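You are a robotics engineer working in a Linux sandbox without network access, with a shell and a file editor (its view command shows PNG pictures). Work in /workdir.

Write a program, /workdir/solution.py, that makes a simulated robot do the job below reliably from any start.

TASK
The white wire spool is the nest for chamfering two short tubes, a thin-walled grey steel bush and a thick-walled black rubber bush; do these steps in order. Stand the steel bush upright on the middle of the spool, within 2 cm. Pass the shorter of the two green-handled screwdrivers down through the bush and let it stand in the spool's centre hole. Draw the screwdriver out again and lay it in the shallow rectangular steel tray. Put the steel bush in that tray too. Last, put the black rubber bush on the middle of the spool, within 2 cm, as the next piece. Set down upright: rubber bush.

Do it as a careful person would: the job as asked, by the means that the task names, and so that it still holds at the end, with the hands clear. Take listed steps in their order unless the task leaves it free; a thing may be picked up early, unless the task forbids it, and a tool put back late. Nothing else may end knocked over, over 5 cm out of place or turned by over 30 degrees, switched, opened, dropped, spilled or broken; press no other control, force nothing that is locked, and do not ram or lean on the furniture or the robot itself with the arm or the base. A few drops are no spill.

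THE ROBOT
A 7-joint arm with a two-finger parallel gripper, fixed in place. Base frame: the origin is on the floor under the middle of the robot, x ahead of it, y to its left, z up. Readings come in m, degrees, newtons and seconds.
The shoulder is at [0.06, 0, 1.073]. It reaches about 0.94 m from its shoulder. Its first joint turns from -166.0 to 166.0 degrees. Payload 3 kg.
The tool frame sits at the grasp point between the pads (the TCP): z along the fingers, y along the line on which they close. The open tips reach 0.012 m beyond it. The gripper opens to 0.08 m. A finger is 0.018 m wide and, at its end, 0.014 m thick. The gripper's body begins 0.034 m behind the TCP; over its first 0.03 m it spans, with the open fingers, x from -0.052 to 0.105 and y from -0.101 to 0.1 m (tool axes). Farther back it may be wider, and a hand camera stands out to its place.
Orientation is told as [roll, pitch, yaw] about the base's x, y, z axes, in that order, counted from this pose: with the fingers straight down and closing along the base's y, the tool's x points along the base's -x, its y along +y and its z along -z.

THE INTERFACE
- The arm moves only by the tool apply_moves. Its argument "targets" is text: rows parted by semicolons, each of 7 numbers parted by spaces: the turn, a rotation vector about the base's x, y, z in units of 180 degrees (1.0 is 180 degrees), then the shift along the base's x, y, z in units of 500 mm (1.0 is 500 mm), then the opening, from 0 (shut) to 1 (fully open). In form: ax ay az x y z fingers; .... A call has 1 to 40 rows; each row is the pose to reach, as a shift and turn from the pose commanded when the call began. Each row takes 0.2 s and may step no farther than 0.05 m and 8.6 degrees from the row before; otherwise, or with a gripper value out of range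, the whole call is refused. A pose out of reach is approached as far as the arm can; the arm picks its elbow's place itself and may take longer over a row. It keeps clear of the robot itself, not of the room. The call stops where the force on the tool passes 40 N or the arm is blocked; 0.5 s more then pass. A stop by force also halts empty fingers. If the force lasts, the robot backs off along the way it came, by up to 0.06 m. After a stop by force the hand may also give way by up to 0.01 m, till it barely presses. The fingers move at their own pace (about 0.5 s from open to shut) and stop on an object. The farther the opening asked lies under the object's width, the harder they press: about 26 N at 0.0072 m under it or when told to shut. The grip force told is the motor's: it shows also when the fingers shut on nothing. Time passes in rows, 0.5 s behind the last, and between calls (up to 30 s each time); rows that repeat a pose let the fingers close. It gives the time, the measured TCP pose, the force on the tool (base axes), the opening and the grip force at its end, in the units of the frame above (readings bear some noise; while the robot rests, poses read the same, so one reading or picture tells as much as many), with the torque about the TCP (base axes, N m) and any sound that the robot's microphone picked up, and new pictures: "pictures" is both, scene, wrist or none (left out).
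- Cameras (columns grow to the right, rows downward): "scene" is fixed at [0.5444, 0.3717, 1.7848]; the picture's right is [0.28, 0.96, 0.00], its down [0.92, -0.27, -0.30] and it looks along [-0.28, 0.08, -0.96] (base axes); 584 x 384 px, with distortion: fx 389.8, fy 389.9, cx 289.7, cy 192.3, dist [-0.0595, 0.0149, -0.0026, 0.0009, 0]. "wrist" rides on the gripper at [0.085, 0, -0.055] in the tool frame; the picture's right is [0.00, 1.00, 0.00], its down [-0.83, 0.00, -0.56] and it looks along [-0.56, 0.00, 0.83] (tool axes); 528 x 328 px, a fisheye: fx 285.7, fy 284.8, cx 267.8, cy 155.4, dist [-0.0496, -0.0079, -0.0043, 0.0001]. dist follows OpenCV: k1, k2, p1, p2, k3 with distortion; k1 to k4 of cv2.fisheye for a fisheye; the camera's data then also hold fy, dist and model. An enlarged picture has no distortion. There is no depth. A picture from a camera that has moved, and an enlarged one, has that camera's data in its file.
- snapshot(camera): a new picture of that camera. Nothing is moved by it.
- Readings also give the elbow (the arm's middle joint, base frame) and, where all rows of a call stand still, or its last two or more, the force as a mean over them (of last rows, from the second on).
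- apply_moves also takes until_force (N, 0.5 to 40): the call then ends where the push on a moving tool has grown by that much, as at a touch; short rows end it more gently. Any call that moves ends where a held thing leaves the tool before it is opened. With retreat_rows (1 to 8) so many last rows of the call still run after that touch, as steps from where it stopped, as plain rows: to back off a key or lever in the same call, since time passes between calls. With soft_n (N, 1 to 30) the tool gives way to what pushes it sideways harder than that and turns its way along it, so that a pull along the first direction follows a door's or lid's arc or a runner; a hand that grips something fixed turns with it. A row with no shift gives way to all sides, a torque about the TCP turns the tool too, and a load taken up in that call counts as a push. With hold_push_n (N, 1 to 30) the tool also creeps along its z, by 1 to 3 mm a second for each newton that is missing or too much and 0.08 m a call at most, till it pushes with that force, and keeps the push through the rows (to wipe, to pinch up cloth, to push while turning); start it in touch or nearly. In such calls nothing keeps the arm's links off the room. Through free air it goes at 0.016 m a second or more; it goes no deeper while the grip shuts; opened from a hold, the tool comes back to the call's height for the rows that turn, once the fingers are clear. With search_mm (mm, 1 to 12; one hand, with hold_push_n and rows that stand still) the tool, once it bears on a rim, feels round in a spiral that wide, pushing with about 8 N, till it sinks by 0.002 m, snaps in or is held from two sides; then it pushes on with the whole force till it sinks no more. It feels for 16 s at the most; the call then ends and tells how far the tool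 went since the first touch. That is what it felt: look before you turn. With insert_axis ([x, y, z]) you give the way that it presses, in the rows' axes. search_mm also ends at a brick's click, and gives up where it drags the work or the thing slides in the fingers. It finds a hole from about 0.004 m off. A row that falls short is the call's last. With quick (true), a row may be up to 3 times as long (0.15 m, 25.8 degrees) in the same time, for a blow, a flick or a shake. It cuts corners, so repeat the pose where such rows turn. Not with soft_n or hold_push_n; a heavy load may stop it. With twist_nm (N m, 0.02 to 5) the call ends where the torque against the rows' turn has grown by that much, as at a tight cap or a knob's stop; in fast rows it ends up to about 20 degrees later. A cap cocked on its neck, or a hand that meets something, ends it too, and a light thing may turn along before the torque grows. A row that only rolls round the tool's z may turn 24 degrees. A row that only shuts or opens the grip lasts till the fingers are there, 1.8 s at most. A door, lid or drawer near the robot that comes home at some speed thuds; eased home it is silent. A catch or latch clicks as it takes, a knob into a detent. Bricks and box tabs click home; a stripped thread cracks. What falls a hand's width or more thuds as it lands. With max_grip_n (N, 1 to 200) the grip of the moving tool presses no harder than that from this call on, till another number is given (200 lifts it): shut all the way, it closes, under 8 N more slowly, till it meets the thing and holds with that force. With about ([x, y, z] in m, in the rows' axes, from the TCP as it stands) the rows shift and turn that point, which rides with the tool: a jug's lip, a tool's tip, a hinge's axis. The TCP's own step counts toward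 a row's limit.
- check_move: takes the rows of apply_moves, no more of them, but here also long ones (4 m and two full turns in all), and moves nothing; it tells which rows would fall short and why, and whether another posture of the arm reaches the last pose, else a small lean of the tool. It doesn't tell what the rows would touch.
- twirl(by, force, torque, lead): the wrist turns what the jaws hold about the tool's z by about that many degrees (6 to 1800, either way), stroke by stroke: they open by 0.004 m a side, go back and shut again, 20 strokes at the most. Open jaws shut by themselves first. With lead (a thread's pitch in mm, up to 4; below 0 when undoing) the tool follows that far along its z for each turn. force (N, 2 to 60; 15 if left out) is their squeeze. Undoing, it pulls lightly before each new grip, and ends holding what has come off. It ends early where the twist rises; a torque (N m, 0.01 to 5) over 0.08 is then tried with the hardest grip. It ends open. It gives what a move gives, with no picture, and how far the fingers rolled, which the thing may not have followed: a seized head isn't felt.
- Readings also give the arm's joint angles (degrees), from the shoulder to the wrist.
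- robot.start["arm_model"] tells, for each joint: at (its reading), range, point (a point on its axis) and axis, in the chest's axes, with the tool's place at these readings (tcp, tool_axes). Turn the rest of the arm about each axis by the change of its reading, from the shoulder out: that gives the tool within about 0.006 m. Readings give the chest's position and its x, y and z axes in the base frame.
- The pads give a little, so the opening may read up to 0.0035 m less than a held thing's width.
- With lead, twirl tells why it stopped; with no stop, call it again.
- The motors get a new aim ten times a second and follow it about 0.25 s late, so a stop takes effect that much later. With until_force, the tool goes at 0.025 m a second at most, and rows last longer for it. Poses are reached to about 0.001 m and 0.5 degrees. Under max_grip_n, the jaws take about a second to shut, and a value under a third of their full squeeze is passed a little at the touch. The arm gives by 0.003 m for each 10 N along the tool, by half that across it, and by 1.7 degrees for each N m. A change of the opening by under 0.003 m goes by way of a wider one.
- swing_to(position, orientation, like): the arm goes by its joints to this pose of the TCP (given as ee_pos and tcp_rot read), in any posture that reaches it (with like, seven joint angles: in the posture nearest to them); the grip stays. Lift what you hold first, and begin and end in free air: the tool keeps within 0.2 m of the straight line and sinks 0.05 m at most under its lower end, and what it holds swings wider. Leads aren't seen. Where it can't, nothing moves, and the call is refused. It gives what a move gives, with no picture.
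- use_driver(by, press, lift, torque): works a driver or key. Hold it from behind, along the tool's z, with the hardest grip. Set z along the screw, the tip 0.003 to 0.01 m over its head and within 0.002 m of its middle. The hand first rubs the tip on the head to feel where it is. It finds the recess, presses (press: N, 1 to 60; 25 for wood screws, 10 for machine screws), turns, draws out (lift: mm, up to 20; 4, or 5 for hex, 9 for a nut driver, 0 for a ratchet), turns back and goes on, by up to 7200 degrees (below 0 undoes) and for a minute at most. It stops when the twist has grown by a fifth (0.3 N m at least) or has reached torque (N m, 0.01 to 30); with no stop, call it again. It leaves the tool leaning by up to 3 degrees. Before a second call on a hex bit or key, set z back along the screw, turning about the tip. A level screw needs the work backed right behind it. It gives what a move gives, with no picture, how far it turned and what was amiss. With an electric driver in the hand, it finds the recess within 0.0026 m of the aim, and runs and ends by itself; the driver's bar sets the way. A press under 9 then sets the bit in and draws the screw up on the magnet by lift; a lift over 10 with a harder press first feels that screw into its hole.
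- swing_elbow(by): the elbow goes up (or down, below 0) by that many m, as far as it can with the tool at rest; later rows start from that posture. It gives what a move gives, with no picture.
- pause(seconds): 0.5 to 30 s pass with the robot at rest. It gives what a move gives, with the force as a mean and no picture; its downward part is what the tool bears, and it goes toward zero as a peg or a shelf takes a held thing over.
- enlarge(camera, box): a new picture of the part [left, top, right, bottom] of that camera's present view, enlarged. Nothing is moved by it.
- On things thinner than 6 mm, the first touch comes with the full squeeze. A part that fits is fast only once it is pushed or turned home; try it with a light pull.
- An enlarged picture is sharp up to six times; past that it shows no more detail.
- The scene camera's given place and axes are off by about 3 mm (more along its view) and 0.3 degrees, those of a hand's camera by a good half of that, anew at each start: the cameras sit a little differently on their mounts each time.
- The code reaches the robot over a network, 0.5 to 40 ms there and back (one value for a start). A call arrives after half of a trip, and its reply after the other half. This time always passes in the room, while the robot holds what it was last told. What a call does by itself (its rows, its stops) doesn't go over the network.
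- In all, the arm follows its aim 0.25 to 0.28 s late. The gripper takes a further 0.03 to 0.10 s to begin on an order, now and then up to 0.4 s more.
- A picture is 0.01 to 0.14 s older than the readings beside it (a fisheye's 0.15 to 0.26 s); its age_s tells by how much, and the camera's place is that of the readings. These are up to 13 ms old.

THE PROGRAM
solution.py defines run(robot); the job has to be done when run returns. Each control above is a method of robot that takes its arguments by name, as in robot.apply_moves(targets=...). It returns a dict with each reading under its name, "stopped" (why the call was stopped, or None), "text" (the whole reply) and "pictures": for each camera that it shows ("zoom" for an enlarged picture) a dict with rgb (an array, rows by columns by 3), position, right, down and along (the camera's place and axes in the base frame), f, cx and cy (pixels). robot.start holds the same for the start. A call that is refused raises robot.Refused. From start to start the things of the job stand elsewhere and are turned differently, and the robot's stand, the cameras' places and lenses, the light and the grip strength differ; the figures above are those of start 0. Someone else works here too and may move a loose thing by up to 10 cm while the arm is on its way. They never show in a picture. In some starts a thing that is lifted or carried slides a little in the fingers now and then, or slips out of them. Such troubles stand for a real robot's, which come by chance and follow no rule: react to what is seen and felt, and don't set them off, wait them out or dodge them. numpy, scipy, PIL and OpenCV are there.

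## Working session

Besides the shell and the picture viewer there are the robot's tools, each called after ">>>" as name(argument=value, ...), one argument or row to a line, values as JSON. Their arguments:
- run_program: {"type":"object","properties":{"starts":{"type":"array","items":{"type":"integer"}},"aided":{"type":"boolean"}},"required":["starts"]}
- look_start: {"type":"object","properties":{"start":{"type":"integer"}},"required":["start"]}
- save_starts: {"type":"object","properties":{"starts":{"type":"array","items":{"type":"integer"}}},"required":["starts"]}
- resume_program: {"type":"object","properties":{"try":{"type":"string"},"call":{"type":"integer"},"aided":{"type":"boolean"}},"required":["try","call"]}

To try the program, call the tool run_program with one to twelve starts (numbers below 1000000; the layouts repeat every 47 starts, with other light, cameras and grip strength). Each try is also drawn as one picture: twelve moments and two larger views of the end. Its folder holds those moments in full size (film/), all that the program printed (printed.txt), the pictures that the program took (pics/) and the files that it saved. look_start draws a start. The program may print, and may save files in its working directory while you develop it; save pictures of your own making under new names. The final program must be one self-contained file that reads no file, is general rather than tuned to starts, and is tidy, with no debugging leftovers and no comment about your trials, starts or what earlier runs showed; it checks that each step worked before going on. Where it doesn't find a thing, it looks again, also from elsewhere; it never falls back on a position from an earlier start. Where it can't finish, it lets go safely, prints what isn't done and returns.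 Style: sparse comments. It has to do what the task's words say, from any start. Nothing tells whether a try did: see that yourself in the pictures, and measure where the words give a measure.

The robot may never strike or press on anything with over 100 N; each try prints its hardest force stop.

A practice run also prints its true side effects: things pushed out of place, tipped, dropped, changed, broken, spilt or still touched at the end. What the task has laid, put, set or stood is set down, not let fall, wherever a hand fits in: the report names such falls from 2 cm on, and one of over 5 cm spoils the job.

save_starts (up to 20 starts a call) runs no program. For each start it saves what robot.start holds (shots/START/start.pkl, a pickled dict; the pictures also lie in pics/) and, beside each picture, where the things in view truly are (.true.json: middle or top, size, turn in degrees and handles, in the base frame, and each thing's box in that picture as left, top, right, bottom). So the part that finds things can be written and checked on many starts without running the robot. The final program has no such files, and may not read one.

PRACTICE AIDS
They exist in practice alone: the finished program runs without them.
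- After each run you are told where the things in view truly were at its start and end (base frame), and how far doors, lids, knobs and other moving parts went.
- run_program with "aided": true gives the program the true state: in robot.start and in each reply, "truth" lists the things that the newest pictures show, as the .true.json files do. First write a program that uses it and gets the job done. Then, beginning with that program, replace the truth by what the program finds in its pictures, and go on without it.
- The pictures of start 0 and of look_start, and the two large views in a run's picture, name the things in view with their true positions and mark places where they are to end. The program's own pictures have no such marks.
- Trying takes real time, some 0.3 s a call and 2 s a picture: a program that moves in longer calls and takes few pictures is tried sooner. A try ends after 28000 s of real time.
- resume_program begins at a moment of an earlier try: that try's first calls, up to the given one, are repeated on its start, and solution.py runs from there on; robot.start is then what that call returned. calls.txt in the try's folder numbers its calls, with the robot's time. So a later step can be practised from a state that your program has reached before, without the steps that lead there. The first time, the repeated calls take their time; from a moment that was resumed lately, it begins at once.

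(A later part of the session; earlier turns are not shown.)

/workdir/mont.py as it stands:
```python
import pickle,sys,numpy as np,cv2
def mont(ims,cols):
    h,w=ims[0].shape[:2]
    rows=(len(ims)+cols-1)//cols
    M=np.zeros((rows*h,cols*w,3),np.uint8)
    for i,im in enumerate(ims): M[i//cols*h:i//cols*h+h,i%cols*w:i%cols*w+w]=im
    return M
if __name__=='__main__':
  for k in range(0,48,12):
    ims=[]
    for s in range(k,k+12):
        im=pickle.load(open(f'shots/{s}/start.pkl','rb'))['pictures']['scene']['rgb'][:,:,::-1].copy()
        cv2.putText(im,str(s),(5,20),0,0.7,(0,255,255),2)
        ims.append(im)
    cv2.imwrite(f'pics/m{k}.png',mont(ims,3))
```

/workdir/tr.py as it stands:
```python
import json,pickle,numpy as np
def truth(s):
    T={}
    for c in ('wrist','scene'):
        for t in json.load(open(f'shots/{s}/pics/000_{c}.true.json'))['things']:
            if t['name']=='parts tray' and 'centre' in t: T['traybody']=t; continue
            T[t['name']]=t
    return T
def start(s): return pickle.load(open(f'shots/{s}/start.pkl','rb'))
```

```bash
cd /workdir && cat src/c3_map.py src/t_log.py lib.py sh.py
```

```text
def thing_hull(name, thing, margin):
    """Points whose convex hull holds the thing, grown by the margin."""
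    if name == 'spool':
        return np.vstack([at_height(thing.centre, z) + circle(SPOOL_RADIUS + margin, 16)[0] for z in (BENCH, SPOOL_TOP)])
    if name == 'tray':
        corners = np.array([[1, 1], [1, -1], [-1, 1], [-1, -1]]) * (TRAY_HALF + margin)
        return np.vstack([at_height(thing.centre, z) + corners @ [thing.axis, np.cross(UP, thing.axis)]
                          for z in (BENCH, TRAY_RIM)])
    return np.vstack([centre + (radius + margin) * BALL for centre, radius in zip(*body_spheres(name, thing))])


class BenchMap:
    """Where the bench is bare, and where other things lie or stand on it, from scene pictures."""

    def __init__(self, edge):
        self.edge, self.middle, self.half, self.cell = edge, edge.centre + 0.3 * edge.axis, 0.9, 0.005
        self.known = self.used = False

    def add(self, view, things):
        """Fill in what was hidden so far; tell how much of the bench the robot still hides."""
        top = TopView(view, self.middle, self.half, self.cell)
        in_frame = np.all(np.abs(view.project(top.points) / view.shade.shape[::-1] - 0.5) < 0.49, -1)
        on_bench = self.inward(top.points) > 0.02
        shown = on_bench & view.sees(top.points)
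        for name, thing in things.items():
            view.cover(thing_hull(name, thing, 0.018))
        free = on_bench & view.sees(top.points)
        shade = top.log.mean(2)
        bare = np.quantile(shade[free], 0.7)
        for _ in range(2):
            weight = (free & (shade > bare - 0.3)).astype(np.float32)
            total, share = (cv2.GaussianBlur(a, (0, 0), 0.1 / self.cell) for a in (shade * weight, weight))
            bare = total / (share + 1e-6)
        rough = cv2.morphologyEx(cv2.medianBlur(top.log, 3), cv2.MORPH_GRADIENT, disc(1)).max(2)
        used = cv2.morphologyEx((free & ((shade < bare - 0.6) | (rough > 0.15))).astype(np.uint8), cv2.MORPH_CLOSE, disc(4))
        beyond = on_bench & ~in_frame
        self.used = np.where(self.known, self.used, ndimage.binary_fill_holes(used | beyond) & (free | beyond))
        self.known = self.known | shown
        tall = cv2.morphologyEx(self.used.astype(np.uint8), cv2.MORPH_OPEN, disc(0.03 / self.cell)) > 0
        self.to_tall, self.to_used = (
            self.cell * (ndimage.distance_transform_edt(~mask) - ndimage.distance_transform_edt(mask)).astype(np.float32)
            for mask in (tall, self.used))
        return np.sum(on_bench & in_frame & ~self.known) * self.cell ** 2

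    def inward(self, points):
        return (points - self.edge.centre) @ self.edge.axis

    def read(self, grid, points):
        return sample(grid, ((points - self.middle + self.half)[..., :2] / self.cell).clip(0, len(grid) - 1))


class Eyes:
    """Keeps track of where the things are, with the scene camera and the hand camera."""

    def __init__(self, robot, arm):
        self.robot, self.arm = robot, arm
        self.things, self.glimpse = {}, None
        self.map = BenchMap(find_bench_edge(self.masked('scene', robot.start['pictures']['scene']), arm.kinematics.shoulder))

    def masked(self, camera, picture):
        arm, view = self.arm, View(camera, picture)
        fingers = finger_points(arm.width)
        if camera == 'scene':
            view.cover_spheres(*arm.spheres())
            parts = [1.1 * np.vstack([HAND_POINTS, fingers])]
        else:
            parts = [(fingers[fingers[:, 1] * side > 0, None] + 0.0015 * BALL).reshape(-1, 3) for side in (1, -1)]
            parts += [box_points((-0.02, 0.023), (y, y + 0.02), (-0.032, -0.05), 0.05) for y in np.arange(-0.11, 0.11, 0.02)]
        for part in parts:
            view.cover(arm.pose.p + part @ arm.pose.R.T)
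        if arm.held:
            centres, radii = body_spheres(arm.held, to_room(arm.pose, arm.in_hand))
            view.cover_spheres(centres, radii + 0.003)
        return view

    def shoot(self, camera='wrist'):
        return self.masked(camera, self.robot.snapshot(camera=camera)['pictures'][camera])

    def closer(self, view, point):
        """An enlarged picture of the point's surroundings, where the view is too coarse for a bush."""
        if view.pixel_size(point) < 0.0005:
            return view
        size = np.array(view.shade.shape[::-1])
        half = max(0.055 / view.pixel_size(point), size[0] / 12)
        corner = np.clip(view.project(point) - half, 0, size - 2 * half - 1)
        box = [int(value) for value in (*corner, *corner + 2 * half)]
        return self.masked(view.camera, self.robot.enlarge(camera=view.camera, box=box)['pictures']['zoom'])

    def in_range(self, points):
        return (self.map.inward(points) > -0.02) & (level_distance(points, self.arm.kinematics.shoulder) < REACH)

    def bushes(self, view, centre, half):
        """The bushes that show near the centre, likeliest first: name and pose."""
        spool = self.things.get('spool')

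        def on_bench(points):
            allowed = self.in_range(points)
            if np.any(self.map.known):
                allowed &= self.map.read(self.map.to_tall, points) > -0.01
            if spool:
                sights = (view.eye - points) / (view.eye[2] - points[..., 2:])
                allowed &= level_distance(points + sights * (SPOOL_TOP - points[..., 2:]), spool.centre) > SPOOL_RADIUS - 0.005
                allowed &= level_distance(points, spool.centre) > SPOOL_RADIUS - 0.01
            return allowed

        spots = bush_spots(view, centre, half, BENCH, 4 + int(10 * half), on_bench)
        if spool and level_distance(centre, spool.centre) < half + SPOOL_RADIUS:
            spots += bush_spots(view, spool.centre, SPOOL_RADIUS, SPOOL_TOP, 1, lambda points: True)
        for value, point, floor in sorted(spots, key=lambda spot: -spot[0]):
            if value > 0.3:
                floor = floor if floor == SPOOL_TOP else min(floor_under(self.things, point), TRAY_FLOOR)
                score, name, thing = best_bush(self.closer(view, point), point, floor)
                if score > BUSH_SCORE:
                    yield name, thing

    def propped(self, driver):
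        """Whether the screwdriver, lying flat like this, would run into another thing."""
        centres, radii = body_spheres('driver', driver)
        on_spool = level_distance(centres, self.things['spool'].centre) < SPOOL_RADIUS + radii - 0.003
        on_rim = np.abs(tray_distance(self.things['tray'], centres) + 0.002) < radii
        on_bush = [level_distance(centres, self.things[name].centre) < 0.01 + radii for name in BUSHES if name in self.things]
        return np.any([on_spool, on_rim, *on_bush]) or self.map.read(self.map.to_tall, centres).min() < 0

    def driver(self, view, centre, half):
        fits = []
        for blob in green_blobs(view, centre):
            point = blob_points(blob, BENCH + GRIP_RADIUS).mean(0)
            flat = lying_driver(blob, min(floor_under(self.things, point), TRAY_FLOOR))
            fits.append((*flat, blob, view.camera == 'scene' or not self.propped(flat[1])))
            if 'spool' in self.things:
                fits.append((*standing_driver(blob, self.things['spool']), blob, True))
        fits = [fit for fit in fits if fit[0] > 0.15 and self.in_range(fit[1].centre) and level_distance(fit[1].centre, centre) < half]
        if not fits:
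            return None
        score, thing, blob, settled = max(fits, key=lambda fit: fit[0])
        if view.camera == 'scene':
            return thing
        if settled and score > (0.65 if upright(thing) else 0.78):
            self.glimpse = None
            return thing
        if self.glimpse and unit(self.glimpse.rays.mean(0)) @ unit(blob.rays.mean(0)) < 0.94:
            score, leaning = leaning_driver([blob, self.glimpse])
            if score > 0.68:
                return leaning
        self.glimpse = blob
        self.things['driver'] = thing
        return None

    def find(self, name, view, centre, half):
        """Look for the thing within `half` of the centre, and note where it is."""
        if name in BUSHES:
            thing = next((bush for kind, bush in self.bushes(view, centre, half) if kind == name), None)
        elif name == 'driver':
            thing = self.driver(view, centre, half)
        else:
            fits = (find_spool if name == 'spool' else find_tray)(view, centre, half)
            thing = next((fit for score, fit in fits if score > 0.52 and self.map.inward(fit.centre) > 0
                          and level_distance(fit.centre, centre) < half), None)
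        if thing is None:
            return False
        if name in ('spool', 'tray') and name in self.things:
            for other in ('steel', 'rubber', 'driver'):
                if other in self.things and floor_under({name: self.things[name]}, self.things[other].centre) > BENCH:
                    centre, axis = self.things[other]
                    self.things[other] = Thing(centre + thing.centre - self.things[name].centre, axis)
        self.things[name] = thing
        return True

    def survey(self, view, names):
        """Look for the things all over the bench; tell which were not found."""
        missing = [name for name in names if name not in BUSHES and not self.find(name, view, self.map.middle, 0.7)]
        bushes = [name for name in names if name in BUSHES]
        for name, thing in self.bushes(view, self.map.middle, 0.7) if bushes else ():
            if name in bushes:
                bushes.remove(name)
                self.things[name] = thing
            if not bushes:
                break
        return missing + bushes

    def still_there(self, name, view):
        centre, axis = self.things[name]
        if name == 'spool':
            return self.find(name, view, centre, 0.015)
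        x = np.array([*centre[:2], bearing(axis)]) + box_points((-0.004, 0.004), (-0.004, 0.004), (-1, 1), 0.006)
        return tray_fit(view, x, 0.005, 0.2).max() > 0.35

    def check_grip(self, view):
        if self.arm.held == 'driver':
            self.arm.in_hand = held_driver(view, self.arm.pose, self.arm.in_hand)


BUSH_SCORE = 0.42


# ---- development logging (not part of the final program) ----
import pickle, time, traceback
LOG=[]; OUT=open('log.txt','w')
TN={'winding wire spool':'spool','parts tray':'tray','steel bush':'steel','hard rubber bush':'rubber','short screwdriver':'driver'}
STATE={'truth':[], 't':0}
def say(*a):
    print('%6.1f'%STATE['t'],*a,file=OUT); OUT.flush()
def true_of(n):
    t=[t for t in STATE['truth'] if TN.get(t['name'])==n]
    return t[-1] if t else None
def err(n,th):
    t=true_of(n)
    if t is None or th is None: return None
    c=np.array(t.get('centre',t.get('top')),float); m=th.centre+(.0385*th.axis if n=='driver' else 0)
    d=(m-c)*1e3
    return (d[:2] if n in('spool','tray') else d).round(1),'tilt',t.get('tilt'),t.get('foot_top_z')
def wrap(obj,name,after=None,before=None):
    f=getattr(obj,name) if not isinstance(obj,dict) else obj[name]
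    def g(*a,**k):
        if before: before(*a,**k)
        r=f(*a,**k)
        if after: after(r,*a,**k)
        return r
    g.__name__=name
    if isinstance(obj,dict): obj[name]=g
    else: setattr(obj,name,g)
_run=run
def nm(x): return getattr(x,'__name__',x)
def run(robot):
    np.set_printoptions(precision=3,suppress=True,linewidth=200)
    T0=time.time(); STATE['truth']=robot.start.get('truth',[]); J={}
    def moved(r,**k):
        STATE['t']=r['t']
        if r['stopped']: say('   STOP',r['stopped'][:50],r['ee_pos'],r['force'],r['gripper_width'])
    wrap(robot,'apply_moves',moved); wrap(robot,'swing_to',lambda r,**k:say('   SWING',r['stopped']))
    wrap(robot,'check_move',lambda r,**k:'short' in r['text'] and say('   CHECK',r['text'][:230].replace('\n',' ')))
    def shot(r,camera,box=None):
        if r.get('truth') is not None and not box: STATE['truth']=r['truth']
        j=J['job']; a=j.arm; c=dict(list(r['pictures'].values())[0]); c['rgb']=cv2.imencode('.png',c['rgb'])[1]
        LOG.append(dict(camera=camera,zoom=bool(box),cam=c,truth=STATE['truth'],p=a.pose.p,R=a.pose.R,joints=a.joints,width=a.width,held=a.held,in_hand=tuple(a.in_hand) if a.held else None,things={k:tuple(v) for k,v in j.things.items()}))
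    wrap(robot,'snapshot',shot); wrap(robot,'enlarge',shot)
    wrap(Job,'__init__',lambda r,s,rb:J.update(job=s))
    wrap(Eyes,'find',lambda r,s,n,v,c,h:say('  find',n,'#%d'%(len(LOG)-1),r,s.things[n].centre if r else '',s.things[n].axis if r and n!='spool' else '',*(err(n,s.things[n]) or ['-']) if r else ''))
    wrap(Eyes,'survey',lambda r,s,v,n:say('  survey',n,'missing',r,[(k,err(k,s.things[k])[0]) for k in n if k in s.things and true_of(k)]))
    wrap(Eyes,'still_there',lambda r,s,n,v:say('  still',n,r))
    def gripped(r,s,v):
        a=s.arm; e=err(a.held,to_room(a.pose,a.in_hand))
        say('  inhand',a.held,'#%d'%(len(LOG)-1),'w %.4f'%a.width,a.in_hand.centre*1e3,'ang %.1f'%np.degrees(np.arctan2(a.in_hand.axis[2],a.in_hand.axis[0])),'toolerr',(a.pose.R.T@e[0],*e[1:]) if e else None)
    wrap(Eyes,'check_grip',gripped)
    G=globals()
    wrap(G,'best_bush',lambda r,v,p,f:(LOG and LOG[-1].setdefault('spots',[]).append((p,f)),say('    bush #%d'%(len(LOG)-1),'%.2f'%r[0],r[1],'up' if upright(r[2]) else 'lying',r[2].centre)))
    wrap(G,'handle_end',lambda r,*a:say('    handle_end %.4f'%r))
    wrap(G,'lying_driver',lambda r,*a:say('    lying %.2f'%r[0],r[1].centre))
    wrap(G,'standing_driver',lambda r,*a:r[0]>.2 and say('    standing %.2f'%r[0],r[1].centre,r[1].axis))
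    wrap(G,'leaning_driver',lambda r,*a:say('    leaning %.2f'%r[0],r[1].centre,r[1].axis))
    for f in ('find_spool','find_tray'): wrap(G,f,lambda r,*a,f=f:say('    '+f,['%.2f'%x[0] for x in r[:3]]))
    for m in ('pick','put','stand_driver','look','search','recover','let_go','leave'):
        wrap(Job,m,before=lambda s,*a,m=m:say(m,*[nm(x) for x in a if not isinstance(x,np.ndarray)],'(%.0fs)'%(time.time()-T0)))
    wrap(Job,'choose_grasps',lambda r,s,n,p:say('  grasp cost %.2f'%r[2].min()))
    wrap(Arm,'lower',lambda r,s,z,*a:say('  lower',r,'%.1f mm above end'%((s.pose.p[2]-z)*1e3)))
    wrap(Arm,'grip',lambda r,s,*a:say('  grip %.4f'%s.width,s.in_hand.centre*1e3,s.in_hand.axis))
    if 'inject' in G: inject(robot,J)
    try: _run(robot)
    except Exception: say(traceback.format_exc()); raise
    finally:
        say('end (%.0fs)'%(time.time()-T0)); pickle.dump(LOG,open('log.pkl','wb'))
import glob,pickle,json,time,sys
from tr import *
from mont import mont
exec(''.join(open(f'/workdir/src/{f}.py').read() for f in ('a_head','b_arm','c_vision','c2_driver','c3_map','d_job')))
np.set_printoptions(precision=3,suppress=True,linewidth=200)
TN={'spool':'winding wire spool','tray':'parts tray','steel':'steel bush','rubber':'hard rubber bush','driver':'short screwdriver'}
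def tc(T,n):
    t=T[TN[n]]
    return np.array(t.get('centre',t.get('top')))
class FakeRobot:
    def __init__(s,st): s.start=st
ST0=start(0)
def scene_view(st):
    arm=Arm(FakeRobot(st)); e=Eyes.__new__(Eyes); e.arm=arm
    return e.masked('scene',st['pictures']['scene']),arm
def logs(run):
    return pickle.load(open(glob.glob(f'/workdir/runs/{run}*/log.pkl')[0],'rb'))
def true_of(e,n):
    t=[t for t in e['truth'] if t['name']==TN[n]]
    return t[-1] if t else None
def rgb(e): return cv2.imdecode(e['cam']['rgb'],1)
def entry_view(e):
    arm=Arm(FakeRobot(ST0)); arm.pose=Pose(e['p'],e['R']); arm.joints=e['joints']; arm.width=e['width']; arm.held=e['held']; arm.in_hand=Thing(*e['in_hand']) if e['held'] else None
    ey=Eyes.__new__(Eyes); ey.arm=arm
    return ey.masked(e['camera'],dict(e['cam'],rgb=rgb(e)))
def tile(e,label,size=(396,300)):
    im=rgb(e)[:,:,::-1]; k=min(size[0]/im.shape[1],size[1]/im.shape[0]); im=cv2.resize(im,None,fx=k,fy=k,interpolation=cv2.INTER_AREA)
    o=np.zeros((size[1],size[0],3),np.uint8); o[:im.shape[0],:im.shape[1]]=im[:size[1],:size[0]]
    cv2.putText(o,label,(5,16),0,.5,(0,255,255),1); return o
from lib import *
ims=[]
for a in sys.argv[1:]:
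    if '_' in a or len(a)==3 and a[0]=='0' or a[0]=='r': run=a.lstrip('r'); L=logs(run); continue
    ims.append(tile(L[int(a)],f'{run}#{a}'))
cv2.imwrite('pics/a.png',mont(ims,4))
```

```bash
cd /workdir && cat src/d_job.py
```

```text
CLUTTER_TOP, TRAVEL_HEIGHT, SWING_HEIGHT = BENCH + 0.16, SPOOL_TOP + 0.015, BENCH + 0.30
WORST_COST = 14.0


def stacked(poses):
    return np.array([pose.p for pose in poses]), np.array([pose.R for pose in poses])


def nearest(poses, pose):
    return min(poses, key=lambda other: np.linalg.norm(other.p - pose.p) + 0.1 * np.linalg.norm(other.R - pose.R))


class Planner:
    """Picks hand poses that are in reach and clear of things, and takes the arm to them."""

    def __init__(self, arm, eyes):
        self.arm, self.things, self.map = arm, eyes.things, eyes.map

    def solids(self, points, skip=None):
        """For each thing on the bench: its name, the points' level distance from it, and its top."""
        for name, thing in self.things.items():
            if name in (skip, self.arm.held):
                continue
            if name == 'spool':
                yield name, level_distance(points, thing.centre) - SPOOL_RADIUS, SPOOL_TOP
            elif name == 'tray':
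                yield name, np.abs(tray_distance(thing, points) + 0.004) - 0.004, TRAY_RIM
            elif name == 'driver':
                centres, radii = body_spheres(name, thing)
                gaps = level_distance(points[..., None, :], centres[::2]) - radii[::2]
                yield name, gaps.min(-1), (centres[:, 2] + radii).max()
            else:
                tube = BUSHES[name]
                yield name, level_distance(points, thing.centre) - tube.outer - 0.002, thing.centre[2] + tube.outer
        yield 'clutter', self.map.read(self.map.to_tall, points), CLUTTER_TOP

    def gaps(self, poses, shape, skip=None):
        """For each thing, how near the shape comes to it at each pose of the hand."""
        p, R = stacked(poses)
        points = p[:, None] + shape @ R.transpose(0, 2, 1)
        for name, distance, top in self.solids(points, skip):
            above = points[..., 2] - top
            yield name, np.where((distance > 0) & (above > 0), np.hypot(distance, above), np.maximum(distance, above)).min(1)

    def crowding(self, poses, name):
        """Cost of the hand's nearness to things while it takes or leaves the named one."""
        p, R = stacked(poses)
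        cost = 1000 * np.maximum(0, BENCH + 0.008 - p[:, 2] - (R[:, 2] @ HAND_POINTS.T).min(1))
        for shape, near in ((finger_points(OPEN_WIDTH[name]), 0.012), (HAND_POINTS, 0.03)):
            for other, gap in self.gaps(poses, shape, name):
                cost += 1.5 * np.clip(1 - gap / near, 0, 1.3) ** 2
                cost += np.minimum(4, 100 * np.maximum(0, -gap)) if other == 'clutter' else 2500 * np.maximum(0, 0.001 - gap)
        return cost

    def rate(self, poses, name):
        joints, cost = self.arm.kinematics.solve(poses + [raised(pose, 0.09) for pose in poses])
        n = len(poses)
        return joints[:n], np.maximum(cost[:n], cost[n:]) + self.crowding(poses, name)

    def ranked(self, joints, cost):
        order = np.argsort(cost + 0.25 * np.abs(joints - self.arm.joints).sum(1))
        order = [i for i in order if cost[i] < WORST_COST]
        if not order:
            raise Setback('no hand pose is both in reach and clear')
        return order

    def hand_shape(self):
        arm = self.arm
        load = [thing_hull(arm.held, arm.in_hand, 0.0)[::3]] if arm.held else []
        return np.vstack([HAND_POINTS, finger_points(max(arm.width, arm.opening)), *load])

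    def route(self, goal, joints):
        """Poses along a straight way in joint space, raised until the hand and its load clear everything."""
        arm = self.arm
        start = arm.aim
        n = int(max(np.degrees(np.abs(joints - arm.joints).max()) / 4, np.linalg.norm(goal.p - start.p) / 0.022)) + 2
        if n <= 8:
            p, R = stacked([start] + between(start, goal, 0.02, 4))
        else:
            p, R = arm.kinematics.forward(np.linspace(arm.joints, joints, n))[:2]
            p += np.linspace(start.p - p[0], goal.p - p[-1], n)
            R[0], R[-1] = start.R, goal.R
        steps = np.arange(len(p))
        if arm.held:
            inward = np.clip(0.09 - self.map.inward(p), 0, 0.02 * np.minimum(steps, steps[::-1]))
            p += inward[:, None] * self.map.edge.axis
        offsets = self.hand_shape() @ R.transpose(0, 2, 1)
        tops = np.full(offsets.shape[:2], TRAVEL_HEIGHT if level_distance(p, start.p).max() > 0.03 else BENCH + 0.015)
        for _, distance, top in self.solids(p[:, None] + offsets):
            tops = np.where(distance < 0.025, np.maximum(tops, top + 0.018), tops)
        needed = (tops - offsets[..., 2]).max(1)
        heights = (needed - 0.012 * np.maximum(0, np.abs(steps - steps[:, None]) - 1)).max(1)
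        p[:, 2] = np.maximum(heights, np.linspace(start.p[2], goal.p[2], len(p)))
        corners = [start, *map(Pose, p, R), goal]
        return [pose for a, b in zip(corners, corners[1:]) if not (np.allclose(a.p, b.p) and np.allclose(a.R, b.R))
                for pose in between(a, b, 0.035)] or [goal]

    def reach(self, poses, joints, order, above=0.0):
        """Bring the hand `above` the first pose that the arm can get to, and return that pose."""
        arm = self.arm
        for i in order[:10]:
            goal = raised(poses[i], above)
            way = self.route(goal, joints[i])
            if arm.can_follow(way + between(goal, poses[i])):
                arm.go(way)
                return poses[i]
        arm.follow(between(arm.aim, Pose(at_height(arm.aim.p, max(arm.aim.p[2], SWING_HEIGHT)), arm.aim.R)))
        for i in order[:10]:
            goal = raised(poses[i], above)
            high = Pose(at_height(goal.p, max(goal.p[2], SWING_HEIGHT)), goal.R)
            if arm.swing(high, joints[i]) and arm.can_follow(between(high, poses[i])):
                arm.move(goal)
                return poses[i]
        raise Setback('the arm found no way there')

    def face(self, name, target, distance, near=None, unlike=None):
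        """Point the hand camera at the target, in a posture close to `near`, along a sight other than `unlike`."""
        arm, poses, sights = self.arm, [], []
        for side in (-0.45, 0.45) if arm.held == 'driver' and name != 'tray' else (0,):
            ray = unit(CAMERA_ALONG + [0, side, 0] - 0.1 * CAMERA_DOWN)
            for R in (hand_axes(azimuth, tilt) for tilt in (0, 12, 24, 35, 45) for azimuth in range(0, 360, 15)):
                poses.append(Pose(target - R @ (CAMERA_PLACE + distance * ray), R))
                sights.append(R @ ray)
        sights = np.array(sights)
        joints, cost = arm.kinematics.solve(poses)
        cost = 0.5 * cost + np.abs(joints - (arm.joints if near is None else near)).sum(1)
        for other, gap in self.gaps(poses, self.hand_shape()):
            cost += np.maximum(0, 0.025 - gap) * (150 if other == 'clutter' else 1500)
        if target[2] < SPOOL_TOP and 'spool' in self.things:
            passing = target + sights * (SPOOL_TOP - target[2]) / sights[:, 2:]
            cost += 150 * np.maximum(0, SPOOL_RADIUS + 0.025 - level_distance(passing, self.things['spool'].centre))
        if arm.held:
            cost += 40 * np.maximum(0, 0.06 - self.map.inward(stacked(poses)[0]))
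        if unlike is not None:
            cost += 60 * np.maximum(0, sights @ unlike - 0.86)
        self.reach(poses, joints, [i for i in np.argsort(cost) if np.isfinite(cost[i])])

    def park(self, side):
        """Draw the hand back from over the bench, to one side."""
        arm = self.arm
        azimuth = bearing(self.map.edge.axis) + side * 55
        poses = [Pose(arm.kinematics.shoulder + 0.34 * heading(azimuth) + 0.03 * UP, hand_axes(azimuth + turn, 0))
                 for turn in range(0, 360, 45)]
        joints, cost = arm.kinematics.solve(poses)
        self.reach(poses, joints, self.ranked(joints, cost))


def finger_reach(R, width):
    """How far the fingers' lowest corner lies under the TCP."""
    return -(finger_points(width) @ R[2]).min()


def standing_tilt(in_hand):
    return (np.degrees(np.arctan2(in_hand.axis[0], -in_hand.axis[2])) + 90) % 180 - 90


def lying_tilt(in_hand):
    return (np.degrees(np.arctan2(in_hand.axis[2], in_hand.axis[0])) + 90) % 180 - 90


def resting_pose(name, in_hand, spot, floor, azimuth):
    """The hand's pose as the held thing, standing or lying as the grip allows, meets the floor with its middle at the spot."""
    stands = name in BUSHES and (floor == SPOOL_TOP or -20 < standing_tilt(in_hand) < 50)
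    R = hand_axes(azimuth, standing_tilt(in_hand) if stands else np.clip(lying_tilt(in_hand), -25, 45))
    axis = R @ in_hand.axis
    if name == 'driver':
        centres, radii = body_spheres(name, Thing(np.zeros(3), axis))
        spot, sink = spot - axis * (BUTT + TIP) / 2, (radii - centres[:, 2]).max()
    else:
        sink = abs(axis[2]) * BUSHES[name].height / 2 + np.hypot(*axis[:2]) * BUSHES[name].outer
    return Pose(at_height(spot, floor + sink) - R @ in_hand.centre, R)


def grasps(name, thing, floor):
    """Ways to take the thing, in groups that leave it sitting alike in the hand, each with its own cost."""
    width = OPEN_WIDTH[name]
    if name in BUSHES and upright(thing):
        for tilt in (0, 12, 24, 35, 45, -15):
            axes = [hand_axes(azimuth, tilt) for azimuth in range(0, 360, 15)]
            z = floor + finger_reach(axes[0], width) + (0.005 if name == 'rubber' else 0.003)
            yield [Pose(at_height(thing.centre, z), R) for R in axes], np.full(len(axes), abs(tilt) / 60)
        return
    radius = GRIP_RADIUS if name == 'driver' else BUSHES[name].outer
    leans = np.array([0, 20, 25, 30, 35, 40, 45, -20, -45] if name == 'driver' else [0, 35, 45, -25])
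    level = unit(np.cross(thing.axis, UP + 1e-4))
    sides = [np.cos(turn) * level + np.sin(turn) * np.cross(thing.axis, level) for turn in np.radians(range(0, 360, 10))]
    for lean in np.radians([*leans, *leans + 180]):
        poses, bias = [], []
        for y in sides:
            normal = np.cross(thing.axis, y)
            R = np.column_stack([np.cos(lean) * thing.axis - np.sin(lean) * normal, y,
                                 np.sin(lean) * thing.axis + np.cos(lean) * normal])
            if abs(y[2]) < 0.2 and R[2, 2] < -0.38:
                ahead = normal * np.sign(np.cos(lean))
                p = thing.centre - ahead * max(0, 0.012 * abs(np.cos(lean)) + 0.009 * abs(np.sin(lean)) + 0.0025 - radius)
                poses.append(Pose(at_height(p, max(p[2], floor + finger_reach(R, width) + 0.002)), R))
                bias.append(max(0, 22 * abs(y[2]) - 0.8) * (0.3 if upright(thing) else 1))
        if poses:
            yield poses, np.array(bias)


class Job:
    """Works out from what it sees which step is due, and does it."""

    def __init__(self, robot):
        self.arm = Arm(robot)
        self.eyes = Eyes(robot, self.arm)
        self.plan = Planner(self.arm, self.eyes)
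        self.things = self.eyes.things
        self.set_down, self.fresh = set(), set()
        self.driver_stood = False
        self.failures = self.detours = 0

    # Finding things

    def search(self, names):
        """Look all over the bench: with the scene camera while the arm keeps aside, then with the hand camera."""
        eyes, plan = self.eyes, self.plan
        first = np.sign(np.cross(eyes.map.edge.axis, self.arm.pose.p - self.arm.kinematics.shoulder)[2]) or 1
        for side in (first, -first):
            plan.park(side)
            view = eyes.shoot('scene')
            names = eyes.survey(view, names)
            eyes.map.add(view, self.things)
            if not names:
                return
        along = np.cross(UP, eyes.map.edge.axis)
        for u, v in ((0.4, 0.1), (0.13, 0.1), (-0.13, 0.1), (-0.4, 0.1), (-0.25, 0.33), (0, 0.35), (0.25, 0.33)):
            target = eyes.map.edge.centre + u * along + v * eyes.map.edge.axis
            plan.face(None, target, 0.32)
            view = eyes.shoot()
            names = [name for name in names if not eyes.find(name, view, target, 0.22)]
            if not names:
                return
        raise Lost(' and '.join(f'the {NAMES[name]}' for name in names) + ' could not be found')

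    def survey(self):
        eyes = self.eyes
        view = eyes.masked('scene', eyes.robot.start['pictures']['scene'])
        missing = eyes.survey(view, list(NAMES))
        if eyes.map.add(view, self.things) > 0.004 or missing:
            self.search(missing)

    def look(self, name, near=None):
        """Find the thing afresh with the hand camera, from elsewhere too if need be."""
        eyes, sight, misses = self.eyes, None, 0
        for _ in range(12):
            target = self.things[name].centre
            self.plan.face(name, target, 0.30 if name == 'tray' or misses % 3 == 2 else 0.19, near, sight)
            view = eyes.shoot()
            if name != 'spool' and level_distance(target, self.things['spool'].centre) < SPOOL_RADIUS:
                eyes.find('spool', view, target, 0.15) and self.fresh.add('spool')
            if eyes.find(name, view, target, 0.3 if misses % 3 == 2 else 0.16):
                if level_distance(self.things[name].centre, target) < 0.035:
                    self.fresh.add(name)
                    return
                sight = None
                continue
            sight, near, misses = unit(target - view.eye), None, misses + 1
            if misses % 3 == 0:
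                if self.arm.held:
                    self.put(self.on_bench, None)
                self.search([name])
        raise Lost(f'the {NAMES[name]} could not be made out')

    # Where a held thing may go: hand poses, and a cost for each

    def on_spool(self, name, in_hand):
        if abs(standing_tilt(in_hand)) > 68:
            return [], 0.0
        return [resting_pose(name, in_hand, self.things['spool'].centre, SPOOL_TOP, azimuth) for azimuth in range(0, 360, 15)], 0.0

    def in_hole(self, name, in_hand):
        if in_hand.axis[0] < 0 or not 15 < lying_tilt(in_hand) < 75:
            return [], 0.0
        tip = at_height((self.things['spool'].centre + self.things['steel'].centre) / 2, BENCH)
        tilt = standing_tilt(in_hand)
        axes = [hand_axes(azimuth, tilt) for azimuth in range(0, 360, 10)]
        return [Pose(tip - R @ (in_hand.centre + TIP * in_hand.axis), R) for R in axes], min(abs(tilt + 51) / 12, 2)

    def in_tray(self, name, in_hand):
        tray, poses, bias = self.things['tray'], [], []
        others = np.vstack([body_spheres(other, self.things[other])[0] for other in ('steel', 'rubber', 'driver') if other != name])
        if name == 'driver':
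            turns = np.array([0, 25, 50, 130, 155, 180, 205, 230, 310, 335])
            spots = [(u, v) for u in (-0.025, 0, 0.025) for v in (-0.025, 0, 0.025)]
        else:
            turns = np.arange(0, 360, 45)
            spots = [(u, v) for u in np.linspace(-0.072, 0.072, 5) for v in (-0.037, 0, 0.037)]
        for u, v in spots:
            for azimuth in bearing(tray.axis) + turns:
                pose = resting_pose(name, in_hand, tray.centre + u * tray.axis + v * np.cross(UP, tray.axis), TRAY_FLOOR, azimuth)
                centres, radii = body_spheres(name, to_room(pose, in_hand))
                rim = -(tray_distance(tray, centres) + radii).max()
                apart = level_distance(centres[:, None], others).min()
                if rim > 0.014 and apart > 0.035:
                    poses.append(pose)
                    bias.append(max(0, 1 - rim / 0.035) + 2 * max(0, 1 - apart / 0.065))
        return poses, np.array(bias)

    def on_bench(self, name, in_hand):
        """Clear places on the bench, from which the thing is easily taken up again."""
        bench, near = self.eyes.map, self.things[name].centre if self.arm.held is None else self.arm.pose.p
        spots = at_height(near, BENCH) + box_points((-0.28, 0.28), (-0.28, 0.28), (0, 0), 0.04)[::2]
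        ways = heading(np.arange(0, 360, 30))
        spots, ways = np.repeat(spots, len(ways), 0), np.tile(ways, (len(spots), 1))
        body = spots[:, None] + ways[:, None] * np.linspace(-0.06, 0.06, 5)[:, None] * (name == 'driver')
        room = np.minimum(bench.inward(body) - 0.02, bench.read(bench.to_used, body) + 0.015)
        for other, distance, _ in self.plan.solids(body, name):
            room = np.minimum(room, tray_distance(self.things['tray'], body) if other == 'tray' else distance)
        outward = unit((spots - self.arm.kinematics.shoulder) * [1, 1, 0])
        bias = 40 * np.maximum(0, 0.07 - room.min(1)) + 3 * level_distance(spots, near) + np.abs(np.sum(ways * outward, 1) - 0.4)
        chosen = [i for i in np.argsort(bias)[:60] if room[i].min() > 0.03]
        if not chosen:
            return [], 0.0
        azimuths = bearing(ways[chosen])
        later = [Pose(spots[i] + 0.018 * UP, hand_axes(azimuth, 40 * (name == 'driver'))) for i, azimuth in zip(chosen, azimuths)]
        poses = [resting_pose(name, in_hand, spots[i], BENCH, azimuth + 180 * (in_hand.axis[0] < 0))
                 for i, azimuth in zip(chosen, azimuths)]
        return poses, bias[chosen] + self.plan.rate(later, name)[1]

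    def rate_places(self, name, in_hand, placings):
        poses, bias = placings(name, in_hand)
        if not poses:
            return poses, None, np.array([np.inf])
        joints, cost = self.plan.rate(poses, name)
        return poses, joints, cost + bias

    # Handling

    def rate_grasps(self, name, placings):
        thing, poses, bias = self.things[name], [], []
        floor = floor_under(self.things, thing.centre)
        for group, cost in grasps(name, thing, floor if thing.centre[2] > floor else BENCH):
            poses += group
            bias += [*cost + self.rate_places(name, to_tool(group[0], thing), placings)[2].min()]
        joints, cost = self.plan.rate(poses, name)
        return poses, joints, cost + bias, min(bias)

    def choose_grasps(self, name, placings):
        """Grasps fit for the place, or, where those are all awkward, for setting the thing on the bench first."""
        poses, joints, cost, best = self.rate_grasps(name, placings)
        if cost.min() < min(best + 4.5 + 2 * self.detours, WORST_COST):
            return poses, joints, cost
        return self.rate_grasps(name, self.on_bench)[:3]

    def pick(self, name, placings):
        arm, plan, eyes = self.arm, self.plan, self.eyes
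        arm.opening = OPEN_WIDTH[name]
        self.set_down.discard(name)
        unseen = 0
        for _ in range(6):
            _, joints, cost = self.choose_grasps(name, placings)[:3]
            self.look(name, joints[np.argmin(cost + 0.25 * np.abs(joints - arm.joints).sum(1))])
            poses, joints, cost = self.choose_grasps(name, placings)
            grasp = plan.reach(poses, joints, plan.ranked(joints, cost), 0.05)
            before = self.things[name]
            seen = eyes.find(name, eyes.shoot(), before.centre, 0.02)
            if seen and abs(self.things[name].axis @ before.axis) > 0.97:
                break
            self.things[name], unseen = before, unseen + 1
            if unseen > 1:
                break
        shift = self.things[name].centre - before.centre
        grasp = Pose(grasp.p + shift * [1, 1, 0], grasp.R)
        arm.settle(raised(grasp, 0.035))
        if arm.lower(grasp.p[2], grasp.p[2] + 0.004, 4.0) and arm.pose.p[2] > grasp.p[2] + 0.003:
            raise Setback(f'the hand met something above the {NAMES[name]}')
        arm.grip(name, self.things[name])
        self.fresh.discard(name)
        in_spool = name == 'driver' and upright(self.things[name])
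        arm.rise(0.10 if in_spool else 0.04, 0.006 if in_spool else 0.01)
        if name == 'driver':
            eyes.check_grip(eyes.shoot())

    def carry(self, placings, above):
        arm = self.arm
        poses, joints, cost = self.rate_places(arm.held, arm.in_hand, placings)
        if not poses:
            raise Setback(f'there is no place for the {NAMES[arm.held]}')
        return self.plan.reach(poses, joints, self.plan.ranked(joints, cost), above)

    def let_go(self):
        arm = self.arm
        name = arm.held
        arm.rise(0.0007)
        self.things[name] = to_room(arm.pose, arm.in_hand)
        arm.open(OPEN_WIDTH[name])
        self.failures = 0

    def put(self, placings, target):
        arm, eyes = self.arm, self.eyes
        name = arm.held
        for attempt in range(2):
            place = self.carry(placings, 0.05)
            view = eyes.shoot()
            eyes.check_grip(view)
            if target is None or eyes.still_there(target, view) or attempt:
                break
            self.look(target)
        place = nearest(placings(name, arm.in_hand)[0] or [place], place)
        arm.settle(raised(place, 0.04))
        if not arm.lower(place.p[2] - 0.012, place.p[2] + 0.014):
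            raise Setback(f'nothing bore the {NAMES[name]} where it was to be set down')
        if arm.pose.p[2] > place.p[2] + 0.016:
            raise Setback(f'the {NAMES[name]} met something on its way down')
        self.let_go()
        self.set_down.add(name)
        arm.rise(0.06)
        self.look(name)

    def stand_driver(self):
        """Pass the held screwdriver through the bush; let go of it only once it is felt and seen to be in."""
        arm, eyes = self.arm, self.eyes
        place = self.carry(self.in_hole, 0.10)
        eyes.check_grip(eyes.shoot())
        pivot = Rotation.from_euler('y', (0, 0, 4, -4, 8, -8)[self.failures % 6], degrees=True)
        place = nearest(self.in_hole('driver', Thing(arm.in_hand.centre, pivot.apply(arm.in_hand.axis)))[0] or [place], place)
        arm.settle(raised(place, 0.09))
        touched = arm.lower(place.p[2] - 0.012, place.p[2] + 0.082)
        if not touched or arm.pose.p[2] > place.p[2] + 0.012 or handle_end(eyes.shoot(), to_room(arm.pose, arm.in_hand)) > 0.035:
            arm.move(raised(place, 0.10), 0.006)
            raise Setback('the screwdriver did not go through the bush into the hole')
        self.let_go()
        arm.move(Pose(arm.aim.p - 0.055 * arm.aim.R[:, 2], arm.aim.R), 0.01)
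        arm.wait(2.0)
        if not (eyes.find('driver', eyes.shoot(), self.things['driver'].centre, 0.03) and upright(self.things['driver'])):
            self.look('driver')
        self.driver_stood = upright(self.things['driver']) and self.on_the_spool('driver')

    # What is done and what is due

    def on_the_spool(self, name):
        centre = self.things[name].centre
        return name != self.arm.held and centre[2] > SPOOL_TOP and level_distance(centre, self.things['spool'].centre) < SPOOL_RADIUS

    def nested(self, name, within):
        thing = self.things[name]
        return (name in self.set_down and self.on_the_spool(name) and upright(thing)
                and level_distance(thing.centre, self.things['spool'].centre) < within)

    def stowed(self, name):
        centres, _ = body_spheres(name, self.things[name])
        return name in self.set_down and tray_distance(self.things['tray'], centres).max() < 0 and centres[:, 2].max() < TRAY_RIM

    def steps_left(self):
        steps = [(self.driver_stood or self.nested('steel', 0.006), 'steel', self.on_spool, 'spool', 'stand the steel bush on the spool'),
                 (self.driver_stood, 'driver', self.in_hole, 'spool', 'stand the screwdriver in the spool'),
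                 (self.stowed('driver'), 'driver', self.in_tray, 'tray', 'lay the screwdriver in the tray'),
                 (self.stowed('steel'), 'steel', self.in_tray, 'tray', 'put the steel bush in the tray'),
                 (self.nested('rubber', 0.010), 'rubber', self.on_spool, 'spool', 'stand the rubber bush on the spool')]
        return [Step(*step) for done, *step in steps if not done]

    def advance(self, step):
        """Take the next action toward the step."""
        arm = self.arm
        in_the_way = [name for name in ('driver', 'steel', 'rubber')
                      if step.placings == self.on_spool and name != step.name and self.on_the_spool(name)]
        if arm.held and (arm.held != step.name or in_the_way or self.failures > 5
                         or self.rate_places(arm.held, arm.in_hand, step.placings)[2].min() >= WORST_COST):
            self.detours += 1
            self.put(self.on_bench, None)
        elif step.target not in self.fresh:
            self.look('steel' if step.placings == self.in_hole else step.target)
            self.fresh.add(step.target)
        elif in_the_way:
            self.pick(in_the_way[0], self.on_bench)
        elif not arm.held:
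            self.pick(step.name, step.placings)
        elif step.placings == self.in_hole:
            self.stand_driver()
        else:
            self.put(step.placings, step.target)

    def recover(self, trouble):
        arm = self.arm
        print(f'{trouble}; trying again')
        self.failures += 1
        self.fresh.clear()
        if isinstance(trouble, Slip):
            centre, axis = to_room(arm.pose, arm.in_hand)
            self.things[trouble.name] = Thing(at_height(centre, floor_under(self.things, centre) + 0.012), heading(bearing(axis)))
            self.eyes.glimpse, self.failures = None, 0
        arm.follow(between(arm.aim, raised(arm.aim, 0.05), 0.01))
        if isinstance(trouble, Slip):
            arm.open(OPEN_WIDTH[trouble.name])
            self.look(trouble.name)
            if self.on_the_spool('steel'):
                self.look('steel')

    def work(self):
        self.survey()
        trouble, reviewed = None, False
        for _ in range(70):
            try:
                if trouble:
                    last, trouble = trouble, None
                    self.recover(last)
                steps = self.steps_left()
                if steps:
                    reviewed = False
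                    self.advance(steps[0])
                elif reviewed:
                    return
                else:
                    for name in ('tray', 'driver', 'steel'):
                        self.look(name)
                    reviewed = True
            except (Setback, self.arm.robot.Refused) as error:
                trouble = error

    def leave(self):
        """Set down whatever is still held, and lift the hand clear."""
        arm = self.arm
        for action in (lambda: arm.held and self.put(self.on_bench, None),
                       lambda: arm.held and arm.lower(BENCH, BENCH + 0.04),
                       lambda: arm.open(max(arm.width, 0.05)),
                       lambda: arm.follow(between(arm.aim, raised(arm.aim, 0.10), 0.02))):
            with suppress(Setback, Lost, arm.robot.Refused):
                action()


def run(robot):
    job = Job(robot)
    try:
        job.work()
    except (Lost, Setback) as error:
        print(error)
    job.leave()
    if len(job.things) < len(NAMES):
        print('Not done: the job could not be begun.')
    else:
        for step in job.steps_left():
            print(f'Not done: {step.words}.')
```

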